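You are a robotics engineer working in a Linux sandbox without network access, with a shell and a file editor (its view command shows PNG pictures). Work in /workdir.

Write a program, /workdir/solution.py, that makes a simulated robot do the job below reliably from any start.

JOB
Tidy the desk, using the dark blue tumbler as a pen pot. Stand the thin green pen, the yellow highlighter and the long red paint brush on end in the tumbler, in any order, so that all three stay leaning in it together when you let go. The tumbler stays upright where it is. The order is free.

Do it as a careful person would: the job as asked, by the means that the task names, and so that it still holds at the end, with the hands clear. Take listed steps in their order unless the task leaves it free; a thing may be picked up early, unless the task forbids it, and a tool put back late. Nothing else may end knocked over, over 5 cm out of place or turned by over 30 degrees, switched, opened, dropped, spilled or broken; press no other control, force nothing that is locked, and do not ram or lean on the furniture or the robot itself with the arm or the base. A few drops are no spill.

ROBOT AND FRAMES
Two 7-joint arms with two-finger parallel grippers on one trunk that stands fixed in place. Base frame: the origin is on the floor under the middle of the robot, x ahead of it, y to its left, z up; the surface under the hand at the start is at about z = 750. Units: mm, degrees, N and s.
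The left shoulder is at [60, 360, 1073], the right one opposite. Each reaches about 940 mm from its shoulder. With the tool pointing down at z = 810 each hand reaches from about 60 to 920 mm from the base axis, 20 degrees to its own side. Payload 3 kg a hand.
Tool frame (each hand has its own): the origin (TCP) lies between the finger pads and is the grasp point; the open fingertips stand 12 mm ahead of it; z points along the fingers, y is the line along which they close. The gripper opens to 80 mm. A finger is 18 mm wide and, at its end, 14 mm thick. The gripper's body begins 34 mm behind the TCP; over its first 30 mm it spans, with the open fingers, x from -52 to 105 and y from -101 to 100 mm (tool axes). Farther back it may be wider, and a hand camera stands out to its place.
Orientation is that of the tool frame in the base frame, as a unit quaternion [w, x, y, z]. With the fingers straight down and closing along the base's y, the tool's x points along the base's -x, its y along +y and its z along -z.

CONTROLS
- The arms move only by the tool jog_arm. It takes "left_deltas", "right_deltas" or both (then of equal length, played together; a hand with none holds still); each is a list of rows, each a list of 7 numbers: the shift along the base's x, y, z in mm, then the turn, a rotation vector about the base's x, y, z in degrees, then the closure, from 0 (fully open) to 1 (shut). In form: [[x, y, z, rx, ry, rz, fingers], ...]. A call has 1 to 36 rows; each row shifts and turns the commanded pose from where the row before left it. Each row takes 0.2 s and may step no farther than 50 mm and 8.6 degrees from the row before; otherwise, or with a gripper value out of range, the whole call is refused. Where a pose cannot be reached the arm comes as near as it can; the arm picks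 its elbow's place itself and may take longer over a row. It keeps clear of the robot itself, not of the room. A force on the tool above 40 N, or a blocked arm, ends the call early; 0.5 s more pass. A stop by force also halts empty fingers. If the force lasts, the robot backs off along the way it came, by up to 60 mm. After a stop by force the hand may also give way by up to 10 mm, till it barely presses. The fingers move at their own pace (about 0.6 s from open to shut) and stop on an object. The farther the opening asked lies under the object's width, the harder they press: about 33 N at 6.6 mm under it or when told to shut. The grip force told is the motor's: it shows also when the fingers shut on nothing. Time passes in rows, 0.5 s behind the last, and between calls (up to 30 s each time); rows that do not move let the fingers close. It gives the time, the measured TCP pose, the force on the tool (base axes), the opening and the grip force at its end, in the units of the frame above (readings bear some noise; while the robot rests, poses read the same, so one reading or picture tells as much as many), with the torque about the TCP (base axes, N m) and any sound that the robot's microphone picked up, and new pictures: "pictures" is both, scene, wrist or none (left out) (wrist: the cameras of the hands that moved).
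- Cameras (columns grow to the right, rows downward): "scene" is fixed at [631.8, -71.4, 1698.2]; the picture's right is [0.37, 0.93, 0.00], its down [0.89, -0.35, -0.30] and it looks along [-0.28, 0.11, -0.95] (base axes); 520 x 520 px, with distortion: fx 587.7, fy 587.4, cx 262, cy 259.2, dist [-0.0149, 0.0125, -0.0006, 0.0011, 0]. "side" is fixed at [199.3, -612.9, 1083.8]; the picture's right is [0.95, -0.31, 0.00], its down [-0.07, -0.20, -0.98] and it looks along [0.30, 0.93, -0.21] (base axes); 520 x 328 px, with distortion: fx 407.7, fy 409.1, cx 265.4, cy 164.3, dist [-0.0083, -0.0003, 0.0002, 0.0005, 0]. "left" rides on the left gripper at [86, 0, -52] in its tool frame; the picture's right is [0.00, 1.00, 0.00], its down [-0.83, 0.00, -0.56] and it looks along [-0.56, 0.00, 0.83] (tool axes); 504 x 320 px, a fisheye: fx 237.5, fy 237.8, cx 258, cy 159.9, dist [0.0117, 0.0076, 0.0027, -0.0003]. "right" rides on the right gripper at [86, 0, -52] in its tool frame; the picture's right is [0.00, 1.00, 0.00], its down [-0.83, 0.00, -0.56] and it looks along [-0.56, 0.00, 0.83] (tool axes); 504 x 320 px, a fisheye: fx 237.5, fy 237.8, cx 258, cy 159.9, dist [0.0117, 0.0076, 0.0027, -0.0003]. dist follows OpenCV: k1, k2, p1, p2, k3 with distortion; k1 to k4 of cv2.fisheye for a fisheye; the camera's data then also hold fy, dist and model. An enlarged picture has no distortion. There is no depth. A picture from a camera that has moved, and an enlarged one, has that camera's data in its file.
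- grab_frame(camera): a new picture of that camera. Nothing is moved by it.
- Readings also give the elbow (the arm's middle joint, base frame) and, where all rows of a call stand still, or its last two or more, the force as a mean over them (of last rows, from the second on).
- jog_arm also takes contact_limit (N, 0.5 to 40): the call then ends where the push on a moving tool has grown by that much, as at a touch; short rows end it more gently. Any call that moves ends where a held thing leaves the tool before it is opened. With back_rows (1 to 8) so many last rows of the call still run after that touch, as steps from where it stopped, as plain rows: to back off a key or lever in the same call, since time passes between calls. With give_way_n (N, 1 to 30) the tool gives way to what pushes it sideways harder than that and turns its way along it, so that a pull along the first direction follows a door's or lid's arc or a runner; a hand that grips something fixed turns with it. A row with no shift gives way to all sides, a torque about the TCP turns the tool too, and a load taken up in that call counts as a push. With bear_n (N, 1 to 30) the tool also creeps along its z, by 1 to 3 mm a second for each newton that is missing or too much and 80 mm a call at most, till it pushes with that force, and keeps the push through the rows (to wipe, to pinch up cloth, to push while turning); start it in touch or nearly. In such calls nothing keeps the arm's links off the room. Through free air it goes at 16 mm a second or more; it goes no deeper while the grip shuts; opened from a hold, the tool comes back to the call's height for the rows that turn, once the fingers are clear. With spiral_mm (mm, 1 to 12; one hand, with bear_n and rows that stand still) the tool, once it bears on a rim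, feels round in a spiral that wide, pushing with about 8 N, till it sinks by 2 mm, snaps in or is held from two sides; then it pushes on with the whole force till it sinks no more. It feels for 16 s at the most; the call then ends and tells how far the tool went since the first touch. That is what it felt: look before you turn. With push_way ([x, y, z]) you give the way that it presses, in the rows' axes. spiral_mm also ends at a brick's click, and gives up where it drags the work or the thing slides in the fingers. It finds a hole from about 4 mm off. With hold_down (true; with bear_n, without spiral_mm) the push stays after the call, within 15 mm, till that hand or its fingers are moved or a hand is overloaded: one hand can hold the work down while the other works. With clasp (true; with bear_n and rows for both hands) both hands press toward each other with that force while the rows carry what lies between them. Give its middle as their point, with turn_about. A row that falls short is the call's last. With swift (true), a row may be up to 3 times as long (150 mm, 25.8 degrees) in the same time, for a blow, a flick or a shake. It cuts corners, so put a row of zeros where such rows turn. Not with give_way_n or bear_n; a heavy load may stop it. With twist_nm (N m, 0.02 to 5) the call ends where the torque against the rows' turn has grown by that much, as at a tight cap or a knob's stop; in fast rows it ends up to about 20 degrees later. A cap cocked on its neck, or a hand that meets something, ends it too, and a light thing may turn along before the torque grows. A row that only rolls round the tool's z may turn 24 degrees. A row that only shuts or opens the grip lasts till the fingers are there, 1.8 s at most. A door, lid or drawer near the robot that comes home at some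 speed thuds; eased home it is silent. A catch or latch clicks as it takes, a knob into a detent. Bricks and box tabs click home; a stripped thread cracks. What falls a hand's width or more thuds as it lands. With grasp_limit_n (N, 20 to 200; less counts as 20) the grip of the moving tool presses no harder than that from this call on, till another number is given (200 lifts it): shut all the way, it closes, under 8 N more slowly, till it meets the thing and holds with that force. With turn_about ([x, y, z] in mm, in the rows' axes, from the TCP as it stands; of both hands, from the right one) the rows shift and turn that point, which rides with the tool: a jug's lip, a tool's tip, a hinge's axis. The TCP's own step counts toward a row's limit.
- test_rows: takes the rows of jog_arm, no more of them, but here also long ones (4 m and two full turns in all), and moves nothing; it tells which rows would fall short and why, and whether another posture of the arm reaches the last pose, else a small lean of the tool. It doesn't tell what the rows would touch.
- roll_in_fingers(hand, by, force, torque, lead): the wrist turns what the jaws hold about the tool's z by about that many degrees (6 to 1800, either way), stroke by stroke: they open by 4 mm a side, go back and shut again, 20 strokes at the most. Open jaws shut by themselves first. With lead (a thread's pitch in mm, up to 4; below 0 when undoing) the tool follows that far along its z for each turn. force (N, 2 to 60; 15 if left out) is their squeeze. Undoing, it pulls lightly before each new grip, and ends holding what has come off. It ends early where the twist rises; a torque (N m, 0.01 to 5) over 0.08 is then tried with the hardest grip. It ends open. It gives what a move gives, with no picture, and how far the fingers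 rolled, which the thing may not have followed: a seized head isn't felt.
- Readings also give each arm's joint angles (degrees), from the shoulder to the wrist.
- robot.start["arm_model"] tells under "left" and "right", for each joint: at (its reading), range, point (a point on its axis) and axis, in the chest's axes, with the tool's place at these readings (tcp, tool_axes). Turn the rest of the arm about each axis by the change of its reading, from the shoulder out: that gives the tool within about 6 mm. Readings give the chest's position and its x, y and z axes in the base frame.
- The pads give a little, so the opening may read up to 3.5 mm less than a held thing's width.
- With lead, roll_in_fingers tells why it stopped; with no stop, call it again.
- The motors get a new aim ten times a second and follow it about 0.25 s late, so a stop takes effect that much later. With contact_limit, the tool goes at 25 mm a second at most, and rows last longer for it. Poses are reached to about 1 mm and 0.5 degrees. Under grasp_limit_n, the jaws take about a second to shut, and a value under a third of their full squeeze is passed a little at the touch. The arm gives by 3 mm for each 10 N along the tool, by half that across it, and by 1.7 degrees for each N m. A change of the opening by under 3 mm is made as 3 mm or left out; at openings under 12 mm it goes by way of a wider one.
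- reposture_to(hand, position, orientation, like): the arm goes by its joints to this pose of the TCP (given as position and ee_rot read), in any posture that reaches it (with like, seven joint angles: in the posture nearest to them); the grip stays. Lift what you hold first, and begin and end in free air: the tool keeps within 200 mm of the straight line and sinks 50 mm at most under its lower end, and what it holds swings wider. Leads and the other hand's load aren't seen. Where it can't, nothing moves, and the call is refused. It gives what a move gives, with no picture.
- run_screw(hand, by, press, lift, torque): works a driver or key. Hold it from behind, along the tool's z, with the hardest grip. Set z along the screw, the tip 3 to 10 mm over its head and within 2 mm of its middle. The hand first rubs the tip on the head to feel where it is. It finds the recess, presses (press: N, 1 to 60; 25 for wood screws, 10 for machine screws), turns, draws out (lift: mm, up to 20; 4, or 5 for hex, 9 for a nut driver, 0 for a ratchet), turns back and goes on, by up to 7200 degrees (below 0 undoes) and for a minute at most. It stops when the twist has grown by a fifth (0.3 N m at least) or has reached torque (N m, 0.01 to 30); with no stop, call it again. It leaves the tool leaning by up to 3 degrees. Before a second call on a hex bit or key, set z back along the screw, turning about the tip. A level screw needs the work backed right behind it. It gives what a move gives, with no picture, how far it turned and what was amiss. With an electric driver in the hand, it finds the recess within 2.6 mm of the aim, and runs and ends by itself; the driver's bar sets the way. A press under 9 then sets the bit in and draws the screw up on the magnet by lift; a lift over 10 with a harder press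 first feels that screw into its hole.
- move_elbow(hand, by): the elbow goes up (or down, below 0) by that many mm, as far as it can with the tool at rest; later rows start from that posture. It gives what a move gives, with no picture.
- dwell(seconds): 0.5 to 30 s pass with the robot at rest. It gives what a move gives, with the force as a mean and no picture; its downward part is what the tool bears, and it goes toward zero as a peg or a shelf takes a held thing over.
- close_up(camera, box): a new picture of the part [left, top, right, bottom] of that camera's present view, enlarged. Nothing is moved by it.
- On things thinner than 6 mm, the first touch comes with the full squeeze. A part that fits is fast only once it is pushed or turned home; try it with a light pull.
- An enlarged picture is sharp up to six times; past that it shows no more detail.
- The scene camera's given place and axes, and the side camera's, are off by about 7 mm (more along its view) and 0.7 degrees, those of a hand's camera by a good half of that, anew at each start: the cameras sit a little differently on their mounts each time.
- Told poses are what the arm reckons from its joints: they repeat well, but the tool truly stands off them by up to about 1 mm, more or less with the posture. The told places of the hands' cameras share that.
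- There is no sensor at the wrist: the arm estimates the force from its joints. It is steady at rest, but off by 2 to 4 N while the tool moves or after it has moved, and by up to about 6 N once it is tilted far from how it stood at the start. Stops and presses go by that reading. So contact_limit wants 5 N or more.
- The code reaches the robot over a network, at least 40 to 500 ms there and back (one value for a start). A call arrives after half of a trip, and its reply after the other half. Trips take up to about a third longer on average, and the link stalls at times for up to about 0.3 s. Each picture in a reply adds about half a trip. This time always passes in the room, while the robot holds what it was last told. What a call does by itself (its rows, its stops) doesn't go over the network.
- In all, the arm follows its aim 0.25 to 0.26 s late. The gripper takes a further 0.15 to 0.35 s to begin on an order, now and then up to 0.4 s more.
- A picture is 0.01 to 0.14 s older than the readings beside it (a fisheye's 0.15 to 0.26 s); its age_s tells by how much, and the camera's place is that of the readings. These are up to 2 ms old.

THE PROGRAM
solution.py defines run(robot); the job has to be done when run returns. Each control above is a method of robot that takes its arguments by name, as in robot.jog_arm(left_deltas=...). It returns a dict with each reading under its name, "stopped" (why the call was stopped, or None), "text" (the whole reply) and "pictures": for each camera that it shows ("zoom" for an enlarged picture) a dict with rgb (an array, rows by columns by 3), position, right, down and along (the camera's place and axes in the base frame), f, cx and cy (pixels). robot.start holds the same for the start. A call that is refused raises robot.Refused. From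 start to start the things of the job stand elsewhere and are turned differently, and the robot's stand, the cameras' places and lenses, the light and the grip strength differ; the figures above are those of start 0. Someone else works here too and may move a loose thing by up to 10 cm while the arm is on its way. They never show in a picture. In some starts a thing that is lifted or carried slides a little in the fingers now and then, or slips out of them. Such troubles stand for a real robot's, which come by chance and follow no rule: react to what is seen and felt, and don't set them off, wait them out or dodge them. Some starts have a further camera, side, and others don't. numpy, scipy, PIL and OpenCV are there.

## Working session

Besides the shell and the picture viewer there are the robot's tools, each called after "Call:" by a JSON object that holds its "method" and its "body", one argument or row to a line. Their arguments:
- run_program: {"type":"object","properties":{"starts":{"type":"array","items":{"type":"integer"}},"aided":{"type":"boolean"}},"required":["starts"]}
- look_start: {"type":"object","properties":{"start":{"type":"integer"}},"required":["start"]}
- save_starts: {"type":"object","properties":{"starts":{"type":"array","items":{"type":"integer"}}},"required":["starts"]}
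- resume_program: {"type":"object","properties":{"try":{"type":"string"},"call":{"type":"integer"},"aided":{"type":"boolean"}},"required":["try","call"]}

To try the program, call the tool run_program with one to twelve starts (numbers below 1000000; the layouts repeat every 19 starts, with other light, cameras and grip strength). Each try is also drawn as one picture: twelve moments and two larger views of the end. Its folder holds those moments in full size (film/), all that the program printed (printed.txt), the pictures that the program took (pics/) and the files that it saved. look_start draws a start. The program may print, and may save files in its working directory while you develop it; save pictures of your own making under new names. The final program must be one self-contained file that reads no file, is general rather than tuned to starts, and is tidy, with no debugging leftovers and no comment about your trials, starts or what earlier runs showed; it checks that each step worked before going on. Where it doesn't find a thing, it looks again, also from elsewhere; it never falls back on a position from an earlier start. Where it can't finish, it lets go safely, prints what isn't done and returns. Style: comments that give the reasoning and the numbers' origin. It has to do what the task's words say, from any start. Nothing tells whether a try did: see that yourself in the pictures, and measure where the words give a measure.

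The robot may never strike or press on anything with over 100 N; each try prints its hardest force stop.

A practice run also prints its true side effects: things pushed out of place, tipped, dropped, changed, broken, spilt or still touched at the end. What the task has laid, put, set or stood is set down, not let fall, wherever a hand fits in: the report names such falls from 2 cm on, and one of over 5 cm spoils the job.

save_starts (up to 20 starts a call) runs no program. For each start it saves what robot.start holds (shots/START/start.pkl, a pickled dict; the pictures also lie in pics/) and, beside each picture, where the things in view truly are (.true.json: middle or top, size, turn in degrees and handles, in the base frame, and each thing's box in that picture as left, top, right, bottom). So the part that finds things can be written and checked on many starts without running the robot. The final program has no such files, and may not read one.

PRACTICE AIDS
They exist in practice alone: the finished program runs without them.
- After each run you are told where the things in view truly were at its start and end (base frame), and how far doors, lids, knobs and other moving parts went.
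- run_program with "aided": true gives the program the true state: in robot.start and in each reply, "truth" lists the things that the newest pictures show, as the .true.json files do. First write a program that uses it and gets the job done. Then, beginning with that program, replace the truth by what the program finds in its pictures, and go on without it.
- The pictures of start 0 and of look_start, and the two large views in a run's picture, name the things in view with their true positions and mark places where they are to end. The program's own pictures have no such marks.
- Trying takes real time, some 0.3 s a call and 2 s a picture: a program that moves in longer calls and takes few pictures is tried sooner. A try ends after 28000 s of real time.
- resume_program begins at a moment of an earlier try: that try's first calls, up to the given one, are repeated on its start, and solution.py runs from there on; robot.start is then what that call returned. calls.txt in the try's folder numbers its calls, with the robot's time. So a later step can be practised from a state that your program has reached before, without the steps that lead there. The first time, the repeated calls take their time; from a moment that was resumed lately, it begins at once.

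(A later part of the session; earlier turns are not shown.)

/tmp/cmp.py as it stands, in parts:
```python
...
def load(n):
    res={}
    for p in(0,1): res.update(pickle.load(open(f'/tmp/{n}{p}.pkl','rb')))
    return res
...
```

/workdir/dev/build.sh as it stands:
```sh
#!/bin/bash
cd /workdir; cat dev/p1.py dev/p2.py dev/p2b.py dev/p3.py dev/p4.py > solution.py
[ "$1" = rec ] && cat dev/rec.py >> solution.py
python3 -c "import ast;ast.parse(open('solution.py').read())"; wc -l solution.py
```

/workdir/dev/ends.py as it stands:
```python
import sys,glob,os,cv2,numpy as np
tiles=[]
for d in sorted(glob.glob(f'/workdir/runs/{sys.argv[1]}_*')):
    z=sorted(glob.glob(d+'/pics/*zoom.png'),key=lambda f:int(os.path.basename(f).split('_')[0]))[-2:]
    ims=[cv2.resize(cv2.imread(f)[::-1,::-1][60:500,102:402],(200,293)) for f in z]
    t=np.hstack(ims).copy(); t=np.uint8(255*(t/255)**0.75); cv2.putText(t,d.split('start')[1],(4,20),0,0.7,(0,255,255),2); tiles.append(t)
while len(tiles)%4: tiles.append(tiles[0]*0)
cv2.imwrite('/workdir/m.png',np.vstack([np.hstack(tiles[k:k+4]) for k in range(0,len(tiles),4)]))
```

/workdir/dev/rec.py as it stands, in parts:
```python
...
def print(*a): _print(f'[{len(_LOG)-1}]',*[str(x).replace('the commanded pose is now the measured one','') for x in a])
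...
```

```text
truly, at the start (base frame, mm): pen middle [426.0, 40.0, 755.0], turned 15.0 degrees; travel tumbler middle [559.0, 23.0, 808.0], turned -73.0 degrees; highlighter middle [421.0, -67.0, 758.0], turned -152.0 degrees; paint brush middle [473.0, 170.0, 756.0], turned 8.0 degrees; lower boom arm middle [700.0, -206.0, 1029.0], turned to -0.0 degrees (shut -25.0, open 20.0); upper boom arm middle [698.0, 82.0, 1251.0], turned to -0.0 degrees (shut -20.0, open 45.0); microphone middle [700.0, 497.0, 1174.0], turned to -0.0 degrees (shut -35.0, open 35.0); boom swivel middle [700.0, -215.0, 806.0], turned to -0.0 degrees (shut -20.0, open 75.0); knotted sock middle [699.0, -211.0, 780.0]; mouse wheel middle [545.0, 416.0, 784.0], turned to 0.0 degrees (shut 0.0, open 360.0); knotted sock middle [613.0, -227.0, 696.0]; computer mouse middle [515.0, 412.0, 773.0], turned -82.0 degrees
truly, at the end (base frame, mm): pen middle [551.0, 16.0, 818.0], turned 95.0 degrees; travel tumbler middle [559.0, 22.0, 808.0], turned -72.0 degrees; highlighter middle [562.0, 12.0, 814.0], turned -68.0 degrees; paint brush middle [565.0, 18.0, 844.0], turned -103.0 degrees; lower boom arm middle [700.0, -206.0, 1029.0], turned to -0.0 degrees (shut -25.0, open 20.0); microphone middle [700.0, 497.0, 1174.0], turned to -0.0 degrees (shut -35.0, open 35.0); mouse wheel middle [545.0, 416.0, 784.0], turned to 0.0 degrees (shut 0.0, open 360.0); computer mouse middle [515.0, 412.0, 773.0], turned -82.0 degrees; black keyboard mute key middle [500.0, 572.0, 774.0], slid to -0.0 (shut 0.0, open 4.0); black keyboard number pad enter key middle [519.0, 572.0, 774.0], slid to -0.0 (shut 0.0, open 4.0); black keyboard number pad dot key middle [500.0, 591.0, 774.0], slid to -0.0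 (shut 0.0, open 4.0); black keyboard calc key middle [538.0, 573.0, 774.0], slid to -0.0 (shut 0.0, open 4.0); black keyboard number pad three key middle [519.0, 591.0, 774.0], slid to -0.0 (shut 0.0, open 4.0); black keyboard plus key middle [557.0, 573.0, 774.0], slid to -0.0 (shut 0.0, open 4.0); black keyboard number pad zero key middle [499.0, 610.0, 774.0], slid to -0.0 (shut 0.0, open 4.0); black keyboard number pad six key middle [538.0, 592.0, 774.0], slid to -0.0 (shut 0.0, open 4.0)
truly, parts that move: lower boom arm turns from -25 (shut) to 20 (open) degrees: -0 at the start, -0 to -0 on the way, -0 at the end; upper boom arm turns from -20 (shut) to 45 (open) degrees: -0 at the start, -0 to -0 on the way, -0 at the end; microphone turns from -35 (shut) to 35 (open) degrees: -0 at the start, -0 to -0 on the way, -0 at the end; boom swivel turns from -20 (shut) to 75 (open) degrees: -0 at the start, -0 to -0 on the way, -0 at the end; mouse wheel turns from 0 (shut) to 360 (open) degrees: 0 at the start, 0 to 0 on the way, 0 at the end; black keyboard mute key slides from 0 (shut) to 4 (open) mm: -0 at the start, -0 to -0 on the way, -0 at the end; black keyboard number pad enter key slides from 0 (shut) to 4 (open) mm: -0 at the start, -0 to -0 on the way, -0 at the end; black keyboard number pad dot key slides from 0 (shut) to 4 (open) mm: -0 at the start, -0 to -0 on the way, -0 at the end
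Done: all three stand in the tumbler.

start 11411: the program ran to its end; ended at 431 s after 268 calls; force stops 1, the hardest at 40 N; side effects: none; picture: runs/034_start11411/film.png
truly, at the start (base frame, mm): pen middle [521.0, 210.0, 755.0], turned 14.0 degrees; travel tumbler middle [511.0, -15.0, 808.0], turned 109.0 degrees; highlighter middle [424.0, -136.0, 758.0], turned 104.0 degrees; paint brush middle [422.0, 145.0, 756.0], turned -92.0 degrees; lower boom arm middle [650.0, -206.0, 1029.0], turned to -0.0 degrees (shut -25.0, open 20.0); microphone middle [650.0, 497.0, 1174.0], turned to -0.0 degrees (shut -35.0, open 35.0); upper boom arm middle [648.0, 82.0, 1251.0], turned to -0.0 degrees (shut -20.0, open 45.0); boom swivel middle [650.0, -215.0, 806.0], turned to -0.0 degrees (shut -20.0, open 75.0); knotted sock middle [649.0, -211.0, 780.0]; mouse wheel middle [495.0, 416.0, 784.0], turned to 0.0 degrees (shut 0.0, open 360.0); computer mouse middle [465.0, 412.0, 773.0], turned -82.0 degrees; leather wallet middle [663.0, 114.0, 757.0]; studio speaker middle [888.0, 45.0, 930.0], turned -115.0 degrees; knotted sock middle [563.0, -227.0, 696.0]
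truly, at the end (base frame, mm): pen middle [514.0, -33.0, 822.0], turned 54.0 degrees; travel tumbler middle [510.0, -15.0, 808.0], turned 109.0 degrees; highlighter middle [515.0, -8.0, 813.0], turned -122.0 degrees; paint brush middle [507.0, -14.0, 845.0], turned 7.0 degrees; lower boom arm middle [650.0, -206.0, 1029.0], turned to -0.0 degrees (shut -25.0, open 20.0); microphone middle [650.0, 497.0, 1174.0], turned to -0.0 degrees (shut -35.0, open 35.0); mouse wheel middle [495.0, 416.0, 784.0], turned to 0.0 degrees (shut 0.0, open 360.0); computer mouse middle [465.0, 412.0, 773.0], turned -82.0 degrees; black keyboard mute key middle [450.0, 572.0, 774.0], slid to -0.0 (shut 0.0, open 4.0); black keyboard number pad enter key middle [469.0, 572.0, 774.0], slid to -0.0 (shut 0.0, open 4.0); black keyboard calc key middle [488.0, 573.0, 774.0], slid to -0.0 (shut 0.0, open 4.0); boom swivel middle [650.0, -215.0, 806.0], turned to -0.0 degrees (shut -20.0, open 75.0); black keyboard number pad dot key middle [449.0, 591.0, 774.0], slid to -0.0 (shut 0.0, open 4.0); black keyboard plus key middle [507.0, 573.0, 774.0], slid to -0.0 (shut 0.0, open 4.0); black keyboard number pad three key middle [468.0, 591.0, 774.0], slid to -0.0 (shut 0.0, open 4.0); black keyboard number pad minus key middle [526.0, 574.0, 774.0], slid to -0.0 (shut 0.0, open 4.0)
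truly, parts that move: lower boom arm turns from -25 (shut) to 20 (open) degrees: -0 at the start, -0 to -0 on the way, -0 at the end; microphone turns from -35 (shut) to 35 (open) degrees: -0 at the start, -0 to -0 on the way, -0 at the end; upper boom arm turns from -20 (shut) to 45 (open) degrees: -0 at the start, -0 to -0 on the way, -0 at the end; boom swivel turns from -20 (shut) to 75 (open) degrees: -0 at the start, -0 to -0 on the way, -0 at the end; mouse wheel turns from 0 (shut) to 360 (open) degrees: 0 at the start, 0 to 0 on the way, 0 at the end; black keyboard mute key slides from 0 (shut) to 4 (open) mm: -0 at the start, -0 to -0 on the way, -0 at the end; black keyboard number pad enter key slides from 0 (shut) to 4 (open) mm: -0 at the start, -0 to -0 on the way, -0 at the end; black keyboard calc key slides from 0 (shut) to 4 (open) mm: -0 at the start, -0 to -0 on the way, -0 at the end
Done: all three stand in the tumbler.

start 11412: the program ran to its end; ended at 333 s after 222 calls; force stops 0; side effects: none; picture: runs/034_start11412/film.png
truly, at the start (base frame, mm): pen middle [361.0, 87.0, 755.0], turned 70.0 degrees; travel tumbler middle [533.0, -98.0, 808.0], turned 3.0 degrees; highlighter middle [432.0, 107.0, 758.0], turned -81.0 degrees; paint brush middle [538.0, 111.0, 756.0], turned 53.0 degrees; lower boom arm middle [650.0, -206.0, 1029.0], turned to -0.0 degrees (shut -25.0, open 20.0); upper boom arm middle [648.0, 82.0, 1251.0], turned to -0.0 degrees (shut -20.0, open 45.0); microphone middle [650.0, 497.0, 1174.0], turned to -0.0 degrees (shut -35.0, open 35.0); boom swivel middle [650.0, -215.0, 806.0], turned to -0.0 degrees (shut -20.0, open 75.0); computer mouse middle [465.0, 412.0, 773.0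], turned -82.0 degrees; knotted sock middle [649.0, -211.0, 780.0]; leather wallet middle [663.0, 113.0, 757.0]; knotted sock middle [563.0, -227.0, 696.0]
truly, at the end (base frame, mm): pen middle [525.0, -102.0, 818.0], turned 82.0 degrees; travel tumbler middle [533.0, -98.0, 808.0], turned 3.0 degrees; highlighter middle [537.0, -107.0, 814.0], turned -40.0 degrees; paint brush middle [547.0, -100.0, 845.0], turned -82.0 degrees; lower boom arm middle [650.0, -206.0, 1029.0], turned to -0.0 degrees (shut -25.0, open 20.0); microphone middle [650.0, 497.0, 1174.0], turned to -0.0 degrees (shut -35.0, open 35.0); mouse wheel middle [495.0, 416.0, 784.0], turned to 0.0 degrees (shut 0.0, open 360.0); computer mouse middle [465.0, 412.0, 773.0], turned -82.0 degrees; black keyboard mute key middle [450.0, 572.0, 774.0], slid to -0.0 (shut 0.0, open 4.0); black keyboard number pad enter key middle [469.0, 572.0, 774.0], slid to -0.0 (shut 0.0, open 4.0); boom swivel middle [650.0, -215.0, 806.0], turned to -0.0 degrees (shut -20.0, open 75.0); black keyboard calc key middle [488.0, 573.0, 774.0], slid to -0.0 (shut 0.0, open 4.0); black keyboard number pad dot key middle [450.0, 591.0, 774.0], slid to -0.0 (shut 0.0, open 4.0); black keyboard plus key middle [507.0, 573.0, 774.0], slid to -0.0 (shut 0.0, open 4.0); black keyboard number pad three key middle [469.0, 591.0, 774.0], slid to -0.0 (shut 0.0, open 4.0); black keyboard number pad minus key middle [526.0, 574.0, 774.0], slid to -0.0 (shut 0.0, open 4.0)
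truly, parts that move: lower boom arm turns from -25 (shut) to 20 (open) degrees: -0 at the start, -0 to -0 on the way, -0 at the end; upper boom arm turns from -20 (shut) to 45 (open) degrees: -0 at the start, -0 to -0 on the way, -0 at the end; microphone turns from -35 (shut) to 35 (open) degrees: -0 at the start, -0 to -0 on the way, -0 at the end; boom swivel turns from -20 (shut) to 75 (open) degrees: -0 at the start, -0 to -0 on the way, -0 at the end; black keyboard mute key slides from 0 (shut) to 4 (open) mm: -0 at the start, -0 to -0 on the way, -0 at the end; black keyboard number pad enter key slides from 0 (shut) to 4 (open) mm: -0 at the start, -0 to -0 on the way, -0 at the end; black keyboard calc key slides from 0 (shut) to 4 (open) mm: -0 at the start, -0 to -0 on the way, -0 at the end; black keyboard number pad dot key slides from 0 (shut) to 4 (open) mm: -0 at the start, -0 to -0 on the way, -0 at the end
Done: all three stand in the tumbler.

start 11413: the program ran to its end; ended at 391 s after 257 calls; force stops 0; side effects: none; picture: runs/034_start11413/film.png
truly, at the start (base frame, mm): pen middle [363.0, -95.0, 755.0], turned 43.0 degrees; travel tumbler middle [416.0, 86.0, 808.0], turned 37.0 degrees; highlighter middle [615.0, -93.0, 758.0], turned 118.0 degrees; paint brush middle [399.0, 172.0, 756.0], turned -1.0 degrees; lower boom arm middle [650.0, -256.0, 1029.0], turned to -0.0 degrees (shut -25.0, open 20.0); upper boom arm middle [648.0, 32.0, 1251.0], turned to -0.0 degrees (shut -20.0, open 45.0); microphone middle [650.0, 447.0, 1174.0], turned to -0.0 degrees (shut -35.0, open 35.0); boom swivel middle [650.0, -265.0, 806.0], turned to -0.0 degrees (shut -20.0, open 75.0); knotted sock middle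 [649.0, -261.0, 780.0]; computer mouse middle [465.0, 362.0, 773.0], turned -82.0 degrees; leather wallet middle [663.0, 63.0, 757.0]; studio speaker middle [888.0, -5.0, 930.0], turned -115.0 degrees; knotted sock middle [563.0, -277.0, 696.0]
truly, at the end (base frame, mm): pen middle [425.0, 81.0, 818.0], turned -151.0 degrees; travel tumbler middle [416.0, 86.0, 808.0], turned 37.0 degrees; highlighter middle [412.0, 95.0, 814.0], turned 115.0 degrees; paint brush middle [419.0, 65.0, 841.0], turned -44.0 degrees; lower boom arm middle [650.0, -256.0, 1029.0], turned to -0.0 degrees (shut -25.0, open 20.0); microphone middle [650.0, 447.0, 1174.0], turned to -0.0 degrees (shut -35.0, open 35.0); mouse wheel middle [495.0, 366.0, 784.0], turned to 0.0 degrees (shut 0.0, open 360.0); computer mouse middle [465.0, 362.0, 773.0], turned -82.0 degrees; black keyboard mute key middle [450.0, 522.0, 774.0], slid to -0.0 (shut 0.0, open 4.0); black keyboard number pad enter key middle [469.0, 522.0, 774.0], slid to -0.0 (shut 0.0, open 4.0); black keyboard calc key middle [488.0, 523.0, 774.0], slid to -0.0 (shut 0.0, open 4.0); black keyboard number pad dot key middle [450.0, 541.0, 774.0], slid to -0.0 (shut 0.0, open 4.0); black keyboard number pad three key middle [469.0, 541.0, 774.0], slid to -0.0 (shut 0.0, open 4.0); black keyboard plus key middle [507.0, 523.0, 774.0], slid to -0.0 (shut 0.0, open 4.0); black keyboard number pad six key middle [488.0, 542.0, 774.0], slid to -0.0 (shut 0.0, open 4.0); black keyboard number pad minus key middle [526.0, 524.0, 774.0], slid to -0.0 (shut 0.0, open 4.0)
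truly, parts that move: lower boom arm turns from -25 (shut) to 20 (open) degrees: -0 at the start, -0 to -0 on the way, -0 at the end; upper boom arm turns from -20 (shut) to 45 (open) degrees: -0 at the start, -0 to -0 on the way, -0 at the end; microphone turns from -35 (shut) to 35 (open) degrees: -0 at the start, -0 to -0 on the way, -0 at the end; boom swivel turns from -20 (shut) to 75 (open) degrees: -0 at the start, -0 to -0 on the way, -0 at the end; black keyboard mute key slides from 0 (shut) to 4 (open) mm: -0 at the start, -0 to -0 on the way, -0 at the end; black keyboard number pad enter key slides from 0 (shut) to 4 (open) mm: -0 at the start, -0 to -0 on the way, -0 at the end; black keyboard calc key slides from 0 (shut) to 4 (open) mm: -0 at the start, -0 to -0 on the way, -0 at the end; black keyboard number pad dot key slides from 0 (shut) to 4 (open) mm: -0 at the start, -0 to -0 on the way, -0 at the end
Done: all three stand in the tumbler.

start 11414: the program ran to its end; ended at 368 s after 248 calls; force stops 0; side effects: none; picture: runs/034_start11414/film.png
truly, at the start (base frame, mm): pen middle [453.0, -102.0, 755.0], turned 8.0 degrees; travel tumbler middle [542.0, -2.0, 808.0], turned -138.0 degrees; highlighter middle [487.0, -164.0, 758.0], turned 169.0 degrees; paint brush middle [437.0, 157.0, 756.0], turned 9.0 degrees; lower boom arm middle [650.0, -256.0, 1029.0], turned to -0.0 degrees (shut -25.0, open 20.0); upper boom arm middle [648.0, 32.0, 1251.0], turned to -0.0 degrees (shut -20.0, open 45.0); microphone middle [650.0, 447.0, 1174.0], turned to -0.0 degrees (shut -35.0, open 35.0); boom swivel middle [650.0, -265.0, 806.0], turned to -0.0 degrees (shut -20.0, open 75.0); knotted sock middle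 [649.0, -261.0, 780.0]; knotted sock middle [563.0, -277.0, 696.0]; computer mouse middle [465.0, 362.0, 773.0], turned -82.0 degrees
truly, at the end (base frame, mm): pen middle [533.0, 1.0, 817.0], turned -66.0 degrees; travel tumbler middle [542.0, -2.0, 808.0], turned -138.0 degrees; highlighter middle [547.0, 8.0, 814.0], turned 70.0 degrees; paint brush middle [542.0, -29.0, 844.0], turned -41.0 degrees; lower boom arm middle [650.0, -256.0, 1029.0], turned to -0.0 degrees (shut -25.0, open 20.0); microphone middle [650.0, 447.0, 1174.0], turned to -0.0 degrees (shut -35.0, open 35.0); mouse wheel middle [495.0, 366.0, 784.0], turned to 0.0 degrees (shut 0.0, open 360.0); computer mouse middle [465.0, 362.0, 773.0], turned -82.0 degrees; black keyboard mute key middle [450.0, 522.0, 774.0], slid to -0.0 (shut 0.0, open 4.0); black keyboard number pad enter key middle [469.0, 522.0, 774.0], slid to -0.0 (shut 0.0, open 4.0); black keyboard calc key middle [488.0, 523.0, 774.0], slid to -0.0 (shut 0.0, open 4.0); black keyboard number pad dot key middle [450.0, 541.0, 774.0], slid to -0.0 (shut 0.0, open 4.0); black keyboard number pad three key middle [469.0, 541.0, 774.0], slid to -0.0 (shut 0.0, open 4.0); black keyboard plus key middle [507.0, 523.0, 774.0], slid to -0.0 (shut 0.0, open 4.0); black keyboard number pad six key middle [488.0, 542.0, 774.0], slid to -0.0 (shut 0.0, open 4.0); black keyboard number pad minus key middle [526.0, 524.0, 774.0], slid to -0.0 (shut 0.0, open 4.0)
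truly, parts that move: lower boom arm turns from -25 (shut) to 20 (open) degrees: -0 at the start, -0 to -0 on the way, -0 at the end; upper boom arm turns from -20 (shut) to 45 (open) degrees: -0 at the start, -0 to -0 on the way, -0 at the end; microphone turns from -35 (shut) to 35 (open) degrees: -0 at the start, -0 to -0 on the way, -0 at the end; boom swivel turns from -20 (shut) to 75 (open) degrees: -0 at the start, -0 to -0 on the way, -0 at the end; black keyboard mute key slides from 0 (shut) to 4 (open) mm: -0 at the start, -0 to -0 on the way, -0 at the end; black keyboard number pad enter key slides from 0 (shut) to 4 (open) mm: -0 at the start, -0 to -0 on the way, -0 at the end; black keyboard calc key slides from 0 (shut) to 4 (open) mm: -0 at the start, -0 to -0 on the way, -0 at the end; black keyboard number pad dot key slides from 0 (shut) to 4 (open) mm: -0 at the start, -0 to -0 on the way, -0 at the end
Done: all three stand in the tumbler.

start 11415: the program ran to its end; ended at 696 s after 481 calls; force stops 0; side effects: none; picture: runs/034_start11415/film.png
truly, at the start (base frame, mm): pen middle [462.0, 49.0, 755.0], turned -161.0 degrees; travel tumbler middle [539.0, 189.0, 808.0], turned -10.0 degrees; highlighter middle [535.0, -71.0, 758.0], turned 45.0 degrees; paint brush middle [343.0, 194.0, 756.0], turned -11.0 degrees; lower boom arm middle [650.0, -206.0, 1029.0], turned to -0.0 degrees (shut -25.0, open 20.0); microphone middle [650.0, 497.0, 1174.0], turned to -0.0 degrees (shut -35.0, open 35.0); upper boom arm middle [648.0, 82.0, 1251.0], turned to -0.0 degrees (shut -20.0, open 45.0); computer mouse middle [465.0, 412.0, 773.0], turned -82.0 degrees; boom swivel middle [650.0, -215.0, 806.0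], turned to -0.0 degrees (shut -20.0, open 75.0); knotted sock middle [649.0, -211.0, 780.0]; leather wallet middle [663.0, 114.0, 757.0]; black keyboard plus key middle [507.0, 573.0, 774.0], slid to -0.0 (shut 0.0, open 4.0); black keyboard number pad minus key middle [526.0, 574.0, 774.0], slid to -0.0 (shut 0.0, open 4.0); black keyboard calc key middle [488.0, 573.0, 774.0], slid to -0.0 (shut 0.0, open 4.0); black keyboard rec key middle [545.0, 574.0, 774.0], slid to -0.0 (shut 0.0, open 4.0); black keyboard number pad enter key middle [469.0, 572.0, 774.0], slid to -0.0 (shut 0.0, open 4.0)
truly, at the end (base frame, mm): pen middle [549.0, 190.0, 818.0], turned 131.0 degrees; travel tumbler middle [539.0, 189.0, 808.0], turned -10.0 degrees; highlighter middle [543.0, 177.0, 814.0], turned 123.0 degrees; paint brush middle [538.0, 180.0, 843.0], turned -42.0 degrees; lower boom arm middle [650.0, -206.0, 1029.0], turned to -0.0 degrees (shut -25.0, open 20.0); microphone middle [650.0, 497.0, 1174.0], turned to -0.0 degrees (shut -35.0, open 35.0); mouse wheel middle [495.0, 416.0, 784.0], turned to 0.0 degrees (shut 0.0, open 360.0); computer mouse middle [465.0, 412.0, 773.0], turned -82.0 degrees; black keyboard mute key middle [450.0, 572.0, 774.0], slid to -0.0 (shut 0.0, open 4.0); black keyboard number pad enter key middle [469.0, 572.0, 774.0], slid to -0.0 (shut 0.0, open 4.0); boom swivel middle [650.0, -215.0, 806.0], turned to -0.0 degrees (shut -20.0, open 75.0); black keyboard calc key middle [488.0, 573.0, 774.0], slid to -0.0 (shut 0.0, open 4.0); black keyboard number pad dot key middle [449.0, 591.0, 774.0], slid to -0.0 (shut 0.0, open 4.0); black keyboard plus key middle [507.0, 573.0, 774.0], slid to -0.0 (shut 0.0, open 4.0); black keyboard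 number pad three key middle [468.0, 591.0, 774.0], slid to -0.0 (shut 0.0, open 4.0); black keyboard number pad six key middle [487.0, 592.0, 774.0], slid to -0.0 (shut 0.0, open 4.0)
truly, parts that move: lower boom arm turns from -25 (shut) to 20 (open) degrees: -0 at the start, -0 to -0 on the way, -0 at the end; microphone turns from -35 (shut) to 35 (open) degrees: -0 at the start, -0 to -0 on the way, -0 at the end; upper boom arm turns from -20 (shut) to 45 (open) degrees: -0 at the start, -0 to -0 on the way, -0 at the end; boom swivel turns from -20 (shut) to 75 (open) degrees: -0 at the start, -0 to -0 on the way, -0 at the end; black keyboard plus key slides from 0 (shut) to 4 (open) mm: -0 at the start, -0 to -0 on the way, -0 at the end; black keyboard number pad minus key slides from 0 (shut) to 4 (open) mm: -0 at the start, -0 to -0 on the way, -0 at the end; black keyboard calc key slides from 0 (shut) to 4 (open) mm: -0 at the start, -0 to -0 on the way, -0 at the end; black keyboard rec key slides from 0 (shut) to 4 (open) mm: -0 at the start, -0 to -0 on the way, -0 at the end
Fetching the highlighter: the highlighter is not where it was seen
Fetching the pen: stopped in row 4 (left hand): the held thing left the tool; the commanded pose is now the measured one
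Fetching the paint brush: stopped in row 4 (left hand): the held thing left the tool; the commanded pose is now the measured one
Done: all three stand in the tumbler.

start 11416: the program ran to its end; ended at 405 s after 309 calls; force stops 0; side effects: none; picture: runs/034_start11416/film.png
truly, at the start (base frame, mm): pen middle [342.0, 23.0, 755.0], turned -153.0 degrees; travel tumbler middle [516.0, -30.0, 808.0], turned -48.0 degrees; highlighter middle [514.0, -127.0, 758.0], turned 170.0 degrees; paint brush middle [352.0, 165.0, 756.0], turned 22.0 degrees; lower boom arm middle [650.0, -206.0, 1029.0], turned to -0.0 degrees (shut -25.0, open 20.0); upper boom arm middle [648.0, 82.0, 1251.0], turned to -0.0 degrees (shut -20.0, open 45.0); microphone middle [650.0, 497.0, 1174.0], turned to -0.0 degrees (shut -35.0, open 35.0); boom swivel middle [650.0, -215.0, 806.0], turned to -0.0 degrees (shut -20.0, open 75.0); knotted sock middle [649.0, -211.0, 780.0]
truly, at the end (base frame, mm): pen middle [523.0, -38.0, 817.0], turned -178.0 degrees; travel tumbler middle [516.0, -30.0, 808.0], turned -48.0 degrees; highlighter middle [523.0, -22.0, 814.0], turned 57.0 degrees; paint brush middle [518.0, -36.0, 843.0], turned -23.0 degrees; lower boom arm middle [650.0, -206.0, 1029.0], turned to -0.0 degrees (shut -25.0, open 20.0); microphone middle [650.0, 497.0, 1174.0], turned to -0.0 degrees (shut -35.0, open 35.0); mouse wheel middle [495.0, 416.0, 784.0], turned to 0.0 degrees (shut 0.0, open 360.0); computer mouse middle [465.0, 412.0, 773.0], turned -82.0 degrees; black keyboard mute key middle [450.0, 572.0, 774.0], slid to -0.0 (shut 0.0, open 4.0); black keyboard number pad enter key middle [469.0, 572.0, 774.0], slid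 to -0.0 (shut 0.0, open 4.0); black keyboard calc key middle [488.0, 573.0, 774.0], slid to -0.0 (shut 0.0, open 4.0); boom swivel middle [650.0, -215.0, 806.0], turned to -0.0 degrees (shut -20.0, open 75.0); black keyboard number pad dot key middle [450.0, 591.0, 774.0], slid to -0.0 (shut 0.0, open 4.0); black keyboard plus key middle [507.0, 573.0, 774.0], slid to -0.0 (shut 0.0, open 4.0); black keyboard number pad three key middle [469.0, 591.0, 774.0], slid to -0.0 (shut 0.0, open 4.0); black keyboard number pad minus key middle [526.0, 574.0, 774.0], slid to -0.0 (shut 0.0, open 4.0)
truly, parts that move: lower boom arm turns from -25 (shut) to 20 (open) degrees: -0 at the start, -0 to -0 on the way, -0 at the end; upper boom arm turns from -20 (shut) to 45 (open) degrees: -0 at the start, -0 to -0 on the way, -0 at the end; microphone turns from -35 (shut) to 35 (open) degrees: -0 at the start, -0 to -0 on the way, -0 at the end; boom swivel turns from -20 (shut) to 75 (open) degrees: -0 at the start, -0 to -0 on the way, -0 at the end; black keyboard mute key slides from 0 (shut) to 4 (open) mm: -0 at the start, -0 to -0 on the way, -0 at the end; black keyboard number pad enter key slides from 0 (shut) to 4 (open) mm: -0 at the start, -0 to -0 on the way, -0 at the end; black keyboard calc key slides from 0 (shut) to 4 (open) mm: -0 at the start, -0 to -0 on the way, -0 at the end; black keyboard number pad dot key slides from 0 (shut) to 4 (open) mm: -0 at the start, -0 to -0 on the way, -0 at the end
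Done: all three stand in the tumbler.

start 11417: the program ran to its end; ended at 444 s after 291 calls; force stops 0; side effects: none; picture: runs/034_start11417/film.png
truly, at the start (base frame, mm): pen middle [448.0, -1.0, 755.0], turned 142.0 degrees; travel tumbler middle [616.0, -42.0, 808.0], turned -102.0 degrees; highlighter middle [473.0, -155.0, 758.0], turned -104.0 degrees; paint brush middle [439.0, 156.0, 756.0], turned 162.0 degrees; lower boom arm middle [650.0, -206.0, 1029.0], turned to -0.0 degrees (shut -25.0, open 20.0); upper boom arm middle [648.0, 82.0, 1251.0], turned to -0.0 degrees (shut -20.0, open 45.0); microphone middle [650.0, 497.0, 1174.0], turned to -0.0 degrees (shut -35.0, open 35.0); mouse wheel middle [495.0, 416.0, 784.0], turned to 0.0 degrees (shut 0.0, open 360.0); boom swivel middle [650.0, -215.0, 806.0], turned to -0.0 degrees (shut -20.0, open 75.0); computer mouse middle [465.0, 412.0, 773.0], turned -82.0 degrees; leather wallet middle [663.0, 113.0, 757.0]; knotted sock middle [649.0, -211.0, 780.0]
truly, at the end (base frame, mm): pen middle [617.0, -30.0, 818.0], turned -157.0 degrees; travel tumbler middle [616.0, -42.0, 808.0], turned -102.0 degrees; highlighter middle [624.0, -48.0, 814.0], turned 129.0 degrees; paint brush middle [599.0, -31.0, 840.0], turned 115.0 degrees; lower boom arm middle [650.0, -206.0, 1029.0], turned to -0.0 degrees (shut -25.0, open 20.0); microphone middle [650.0, 497.0, 1174.0], turned to -0.0 degrees (shut -35.0, open 35.0); mouse wheel middle [495.0, 416.0, 784.0], turned to 0.0 degrees (shut 0.0, open 360.0); computer mouse middle [465.0, 412.0, 773.0], turned -82.0 degrees; black keyboard mute key middle [450.0, 572.0, 774.0], slid to -0.0 (shut 0.0, open 4.0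); black keyboard number pad enter key middle [469.0, 572.0, 774.0], slid to -0.0 (shut 0.0, open 4.0); boom swivel middle [650.0, -215.0, 806.0], turned to -0.0 degrees (shut -20.0, open 75.0); black keyboard calc key middle [488.0, 573.0, 774.0], slid to -0.0 (shut 0.0, open 4.0); black keyboard number pad dot key middle [450.0, 591.0, 774.0], slid to -0.0 (shut 0.0, open 4.0); black keyboard plus key middle [507.0, 573.0, 774.0], slid to -0.0 (shut 0.0, open 4.0); black keyboard number pad three key middle [469.0, 591.0, 774.0], slid to -0.0 (shut 0.0, open 4.0); black keyboard number pad minus key middle [526.0, 574.0, 774.0], slid to -0.0 (shut 0.0, open 4.0)
truly, parts that move: lower boom arm turns from -25 (shut) to 20 (open) degrees: -0 at the start, -0 to -0 on the way, -0 at the end; upper boom arm turns from -20 (shut) to 45 (open) degrees: -0 at the start, -0 to -0 on the way, -0 at the end; microphone turns from -35 (shut) to 35 (open) degrees: -0 at the start, -0 to -0 on the way, -0 at the end; mouse wheel turns from 0 (shut) to 360 (open) degrees: 0 at the start, 0 to 0 on the way, 0 at the end; boom swivel turns from -20 (shut) to 75 (open) degrees: -0 at the start, -0 to -0 on the way, -0 at the end; black keyboard mute key slides from 0 (shut) to 4 (open) mm: -0 at the start, -0 to -0 on the way, -0 at the end; black keyboard number pad enter key slides from 0 (shut) to 4 (open) mm: -0 at the start, -0 to -0 on the way, -0 at the end; black keyboard calc key slides from 0 (shut) to 4 (open) mm: -0 at the start, -0 to -0 on the way, -0 at the end
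Fetching the highlighter: the highlighter is not where it was seen
Done: all three stand in the tumbler.

start 11418: the program ran to its end; ended at 416 s after 269 calls; force stops 0; side effects: none; picture: runs/034_start11418/film.png
truly, at the start (base frame, mm): pen middle [513.0, -94.0, 755.0], turned 141.0 degrees; travel tumbler middle [498.0, 42.0, 808.0], turned -156.0 degrees; highlighter middle [409.0, -21.0, 758.0], turned -82.0 degrees; paint brush middle [362.0, -48.0, 756.0], turned -94.0 degrees; lower boom arm middle [650.0, -206.0, 1029.0], turned to -0.0 degrees (shut -25.0, open 20.0); upper boom arm middle [648.0, 82.0, 1251.0], turned to -0.0 degrees (shut -20.0, open 45.0); boom swivel middle [650.0, -215.0, 806.0], turned to -0.0 degrees (shut -20.0, open 75.0); knotted sock middle [649.0, -211.0, 780.0]; microphone middle [650.0, 497.0, 1174.0], turned to -0.0 degrees (shut -35.0, open 35.0); leather wallet middle [663.0, 113.0, 757.0]; studio speaker middle [888.0, 45.0, 930.0], turned -115.0 degrees
truly, at the end (base frame, mm): pen middle [489.0, 48.0, 817.0], turned -90.0 degrees; travel tumbler middle [498.0, 42.0, 808.0], turned -156.0 degrees; highlighter middle [504.0, 53.0, 815.0], turned 58.0 degrees; paint brush middle [488.0, 41.0, 842.0], turned 151.0 degrees; lower boom arm middle [650.0, -206.0, 1029.0], turned to -0.0 degrees (shut -25.0, open 20.0); microphone middle [650.0, 497.0, 1174.0], turned to -0.0 degrees (shut -35.0, open 35.0); mouse wheel middle [495.0, 416.0, 784.0], turned to 0.0 degrees (shut 0.0, open 360.0); computer mouse middle [465.0, 412.0, 773.0], turned -82.0 degrees; black keyboard mute key middle [450.0, 572.0, 774.0], slid to -0.0 (shut 0.0, open 4.0); black keyboard number pad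 enter key middle [469.0, 572.0, 774.0], slid to -0.0 (shut 0.0, open 4.0); boom swivel middle [650.0, -215.0, 806.0], turned to -0.0 degrees (shut -20.0, open 75.0); black keyboard calc key middle [488.0, 573.0, 774.0], slid to -0.0 (shut 0.0, open 4.0); black keyboard number pad dot key middle [450.0, 591.0, 774.0], slid to -0.0 (shut 0.0, open 4.0); black keyboard plus key middle [507.0, 573.0, 774.0], slid to -0.0 (shut 0.0, open 4.0); black keyboard number pad three key middle [469.0, 591.0, 774.0], slid to -0.0 (shut 0.0, open 4.0); black keyboard number pad minus key middle [526.0, 574.0, 774.0], slid to -0.0 (shut 0.0, open 4.0)
truly, parts that move: lower boom arm turns from -25 (shut) to 20 (open) degrees: -0 at the start, -0 to -0 on the way, -0 at the end; upper boom arm turns from -20 (shut) to 45 (open) degrees: -0 at the start, -0 to -0 on the way, -0 at the end; boom swivel turns from -20 (shut) to 75 (open) degrees: -0 at the start, -0 to -0 on the way, -0 at the end; microphone turns from -35 (shut) to 35 (open) degrees: -0 at the start, -0 to -0 on the way, -0 at the end; black keyboard mute key slides from 0 (shut) to 4 (open) mm: -0 at the start, -0 to -0 on the way, -0 at the end; black keyboard number pad enter key slides from 0 (shut) to 4 (open) mm: -0 at the start, -0 to -0 on the way, -0 at the end; black keyboard calc key slides from 0 (shut) to 4 (open) mm: -0 at the start, -0 to -0 on the way, -0 at the end; black keyboard number pad dot key slides from 0 (shut) to 4 (open) mm: -0 at the start, -0 to -0 on the way, -0 at the end
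Done: all three stand in the tumbler.
```

```bash
cd /workdir && ls runs/034_start11411 runs/034_start11411/film; grep -n -i -E "force|stop" runs/034_start11411/calls.txt | cut -c1-260 | head -40; head -5 runs/034_start11411/calls.txt | cut -c1-300; python3 dev/ends.py 034
```

```text
runs/034_start11411:
calls.txt
film
film.png
pics
printed.txt
solution.py

runs/034_start11411/film:
00_0s.png
01_26s.png
02_42s.png
03_72s.png
04_102s.png
05_132s.png
06_158s.png
07_196s.png
08_245s.png
09_306s.png
10_361s.png
11_431s.png
1 4.5 s jog_arm
2 5.7 s move_elbow
3 9.7 s jog_arm
4 11.0 s move_elbow
5 12.3 s dwell
```

View /workdir/m.png

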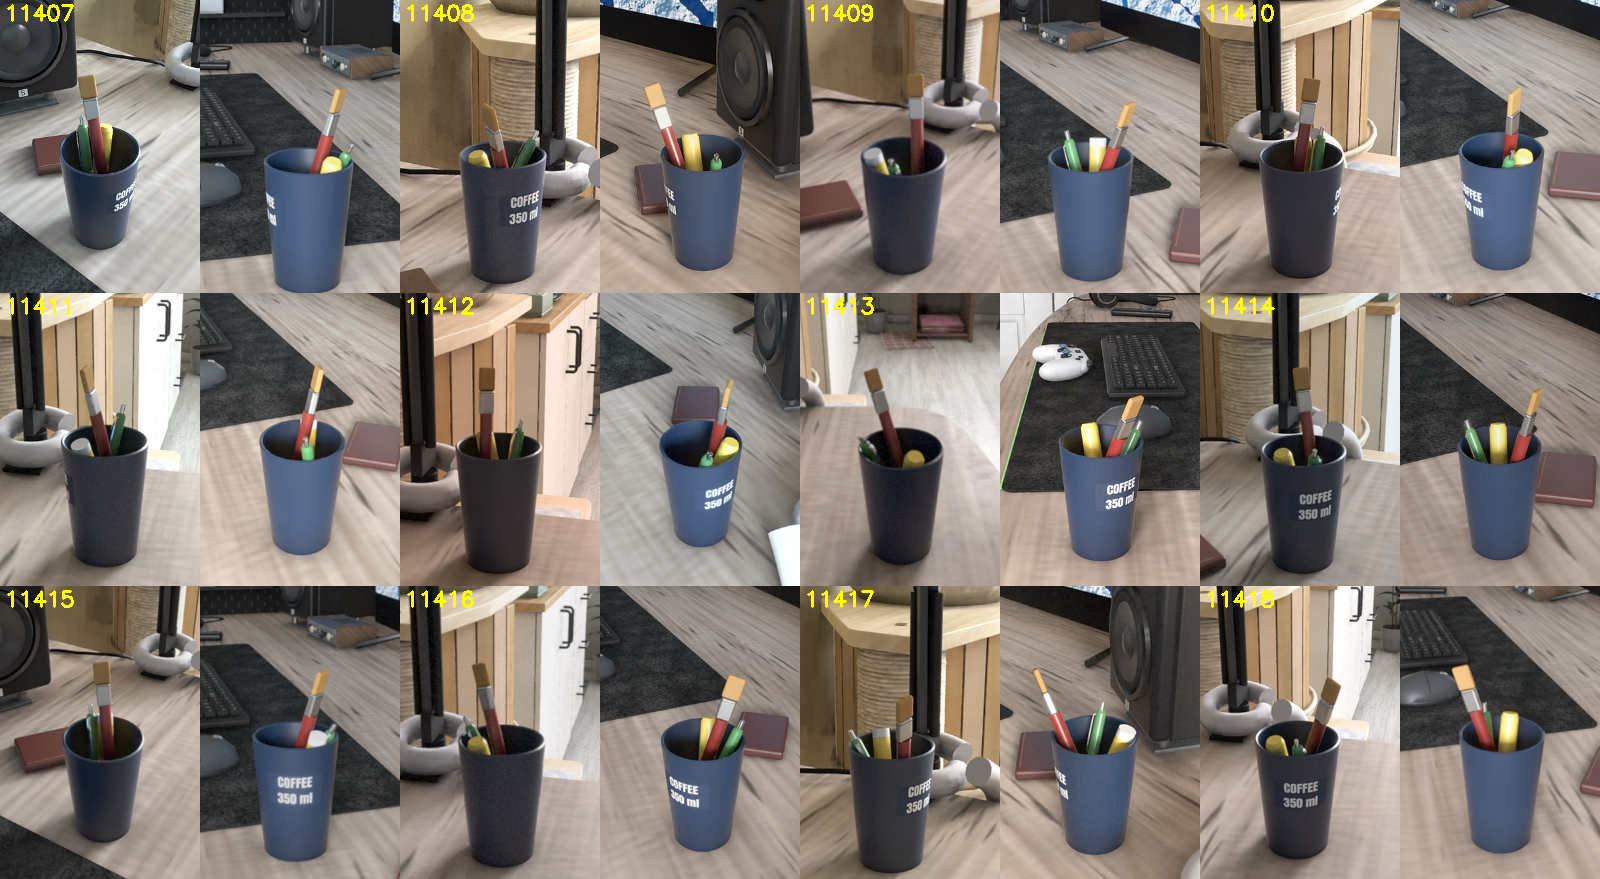

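```bash
cd /workdir && grep -v -E "test_rows|dwell" runs/034_start11411/calls.txt | awk '{printf "%s:%s:%s  ", $1,$2,substr($4,1,4)} END{print ""}'; ls runs/034_start11411/pics | grep png | tr '\n' ' '; for f in runs/034_start11411/pics/*.json; do python3 - "$f" <<'E'
import sys,json,os
d=json.load(open(sys.argv[1])); print(os.path.basename(sys.argv[1])[:-5],[round(x) for x in d.get('position',[])],end=' | ')
E
done
```

```text
1:4.5:jog_  2:5.7:move  3:9.7:jog_  4:11.0:move  6:12.6:grab  8:14.4:grab  10:18.2:jog_  12:19.8:grab  14:26.3:jog_  16:27.9:grab  18:31.9:jog_  20:33.5:grab  22:36.6:jog_  24:40.1:jog_  26:41.7:grab  28:48.2:jog_  30:49.8:grab  32:53.8:jog_  34:55.4:grab  36:58.4:jog_  38:66.7:grab  40:68.5:grab  41:70.8:jog_  43:72.4:clos  44:74.2:jog_  46:75.8:clos  52:87.8:jog_  53:94.0:jog_  55:95.6:grab  56:97.6:jog_  57:102.1:jog_  59:103.7:grab  60:105.7:jog_  61:107.1:jog_  62:111.1:jog_  63:112.1:jog_  65:113.7:grab  66:116.0:jog_  67:117.7:jog_  69:119.4:clos  71:121.2:grab  74:124.9:jog_  75:128.5:jog_  76:132.1:jog_  77:133.2:jog_  79:134.8:clos  81:136.6:grab  82:139.9:jog_  84:141.6:clos  86:143.4:grab  87:145.8:jog_  88:149.8:jog_  89:153.5:jog_  90:154.5:jog_  91:155.9:jog_  92:157.9:jog_  121:175.3:jog_  122:180.7:jog_  123:182.5:jog_  125:184.3:grab  127:186.1:grab  129:188.2:clos  130:189.9:jog_  132:191.6:clos  141:203.7:jog_  142:208.5:jog_  144:210.1:grab  145:212.1:jog_  146:216.5:jog_  148:218.2:grab  149:220.1:jog_  150:221.5:jog_  151:224.9:jog_  152:225.9:jog_  154:227.5:grab  155:229.7:jog_  156:231.3:jog_  158:232.9:clos  160:234.7:grab  163:239.2:jog_  164:243.6:jog_  166:245.2:clos  168:247.0:grab  169:250.3:jog_  171:251.9:clos  173:253.7:grab  174:256.4:jog_  175:260.4:jog_  176:264.6:jog_  177:265.5:jog_  178:267.0:jog_  179:269.0:jog_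  181:273.1:jog_  182:274.9:jog_  184:276.5:grab  186:278.3:grab  187:280.6:jog_  189:282.2:clos  191:284.0:clos  198:295.1:jog_  199:296.1:jog_  200:302.7:jog_  201:305.1:jog_  203:306.7:grab  204:308.8:jog_  205:313.2:jog_  207:314.8:grab  208:316.9:jog_  209:318.3:jog_  210:322.1:jog_  211:323.1:jog_  213:324.7:grab  214:327.1:jog_  215:328.8:jog_  217:330.4:clos  219:332.3:grab  222:337.5:jog_  223:341.5:jog_  225:343.2:clos  227:344.9:grab  228:348.3:jog_  230:349.9:clos  232:351.7:grab  233:354.1:jog_  234:358.1:jog_  235:361.5:jog_  236:362.5:jog_  237:364.2:jog_  238:366.2:jog_  240:374.6:jog_  241:382.2:jog_  242:384.1:jog_  244:385.7:grab  246:387.4:grab  248:389.5:clos  249:391.3:jog_  251:392.9:clos  253:401.4:jog_  255:403.0:grab  257:409.5:jog_  259:411.1:grab  261:415.2:jog_  263:416.9:grab  266:425.7:jog_  267:429.7:jog_  268:430.8:move  
000_left.png 000_right.png 000_scene.png 000_side.png 008_left.png 010_right.png 015_left.png 020_left.png 025_left.png 032_right.png 038_right.png 043_right.png 048_left.png 050_right.png 054_zoom.png 057_zoom.png 069_right.png 074_right.png 081_right.png 086_zoom.png 088_right.png 098_zoom.png 100_right.png 104_zoom.png 106_right.png 149_left.png 152_right.png 154_zoom.png 157_zoom.png 171_left.png 175_left.png 182_left.png 187_zoom.png 189_left.png 196_zoom.png 198_left.png 201_zoom.png 203_left.png 216_left.png 218_right.png 221_zoom.png 223_zoom.png 237_right.png 241_right.png 248_right.png 252_zoom.png 254_right.png 261_zoom.png 263_right.png 266_zoom.png 268_right.png 282_left.png 284_right.png 286_zoom.png 289_zoom.png 294_left.png 298_left.png 302_left.png 000_left [502, 278, 1183] | 000_right [439, -168, 1189] | 000_scene [69, 40, 2074] | 000_side [365, 812, 1150] | 008_left [377, 472, 1123] | 010_right [375, -366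, 1120] | 015_left [318, 210, 1070] | 020_left [478, 148, 1094] | 025_left [420, 257, 1039] | 032_right [318, -110, 1070] | 038_right [477, -48, 1094] | 043_right [420, -157, 1038] | 048_left [377, 470, 1122] | 050_right [375, -365, 1120] | 054_zoom [391, 483, 1078] | 057_zoom [380, -374, 1090] | 069_right [428, -153, 969] | 074_right [426, -152, 883] | 081_right [425, -152, 860] | 086_zoom [391, 483, 1078] | 088_right [425, -151, 970] | 098_zoom [391, 483, 1078] | 100_right [469, -88, 1002] | 104_zoom [391, 483, 1078] | 106_right [467, -88, 954] | 149_left [391, 483, 1078] | 152_right [374, -366, 1120] | 154_zoom [391, 483, 1078] | 157_zoom [380, -374, 1089] | 171_left [503, 204, 972] | 175_left [503, 207, 885] | 182_left [500, 207, 863] | 187_zoom [380, -375, 1089] | 189_left [500, 206, 972] | 196_zoom [380, -375, 1089] | 198_left [459, 64, 1011] | 201_zoom [380, -375, 1089] | 203_left [458, 65, 964] | 216_left [376, 471, 1123] | 218_right [380, -375, 1089] | 221_zoom [392, 482, 1078] | 223_zoom [380, -375, 1089] | 237_right [420, 169, 952] | 241_right [422, 172, 865] | 248_right [421, 169, 844] | 252_zoom [392, 482, 1078] | 254_right [421, 169, 953] | 261_zoom [392, 482, 1078] | 263_right [420, -14, 985] | 266_zoom [392, 482, 1078] | 268_right [421, -13, 936] | 282_left [392, 482, 1078] | 284_right [376, -367, 1120] | 286_zoom [392, 482, 1078] | 289_zoom [380, -375, 1089] | 294_left [317, 209, 1070] | 298_left [479, 148, 1095] | 302_left [420, 256, 1038] | 
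```

View /workdir/runs/034_start11411/film.png

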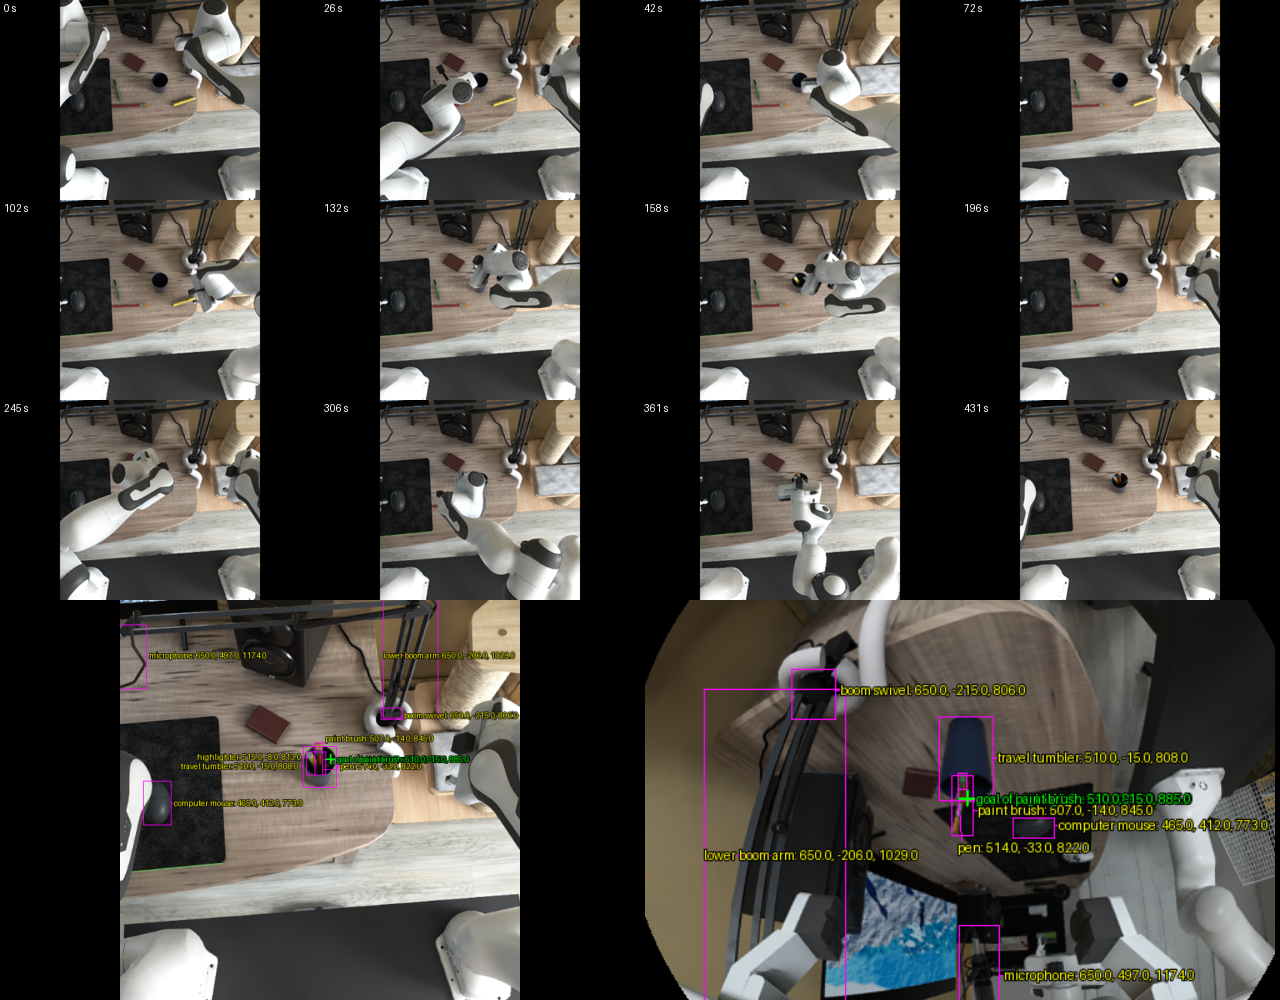

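```bash
cd /workdir && dev/build.sh rec
```

```text
1714 solution.py
```

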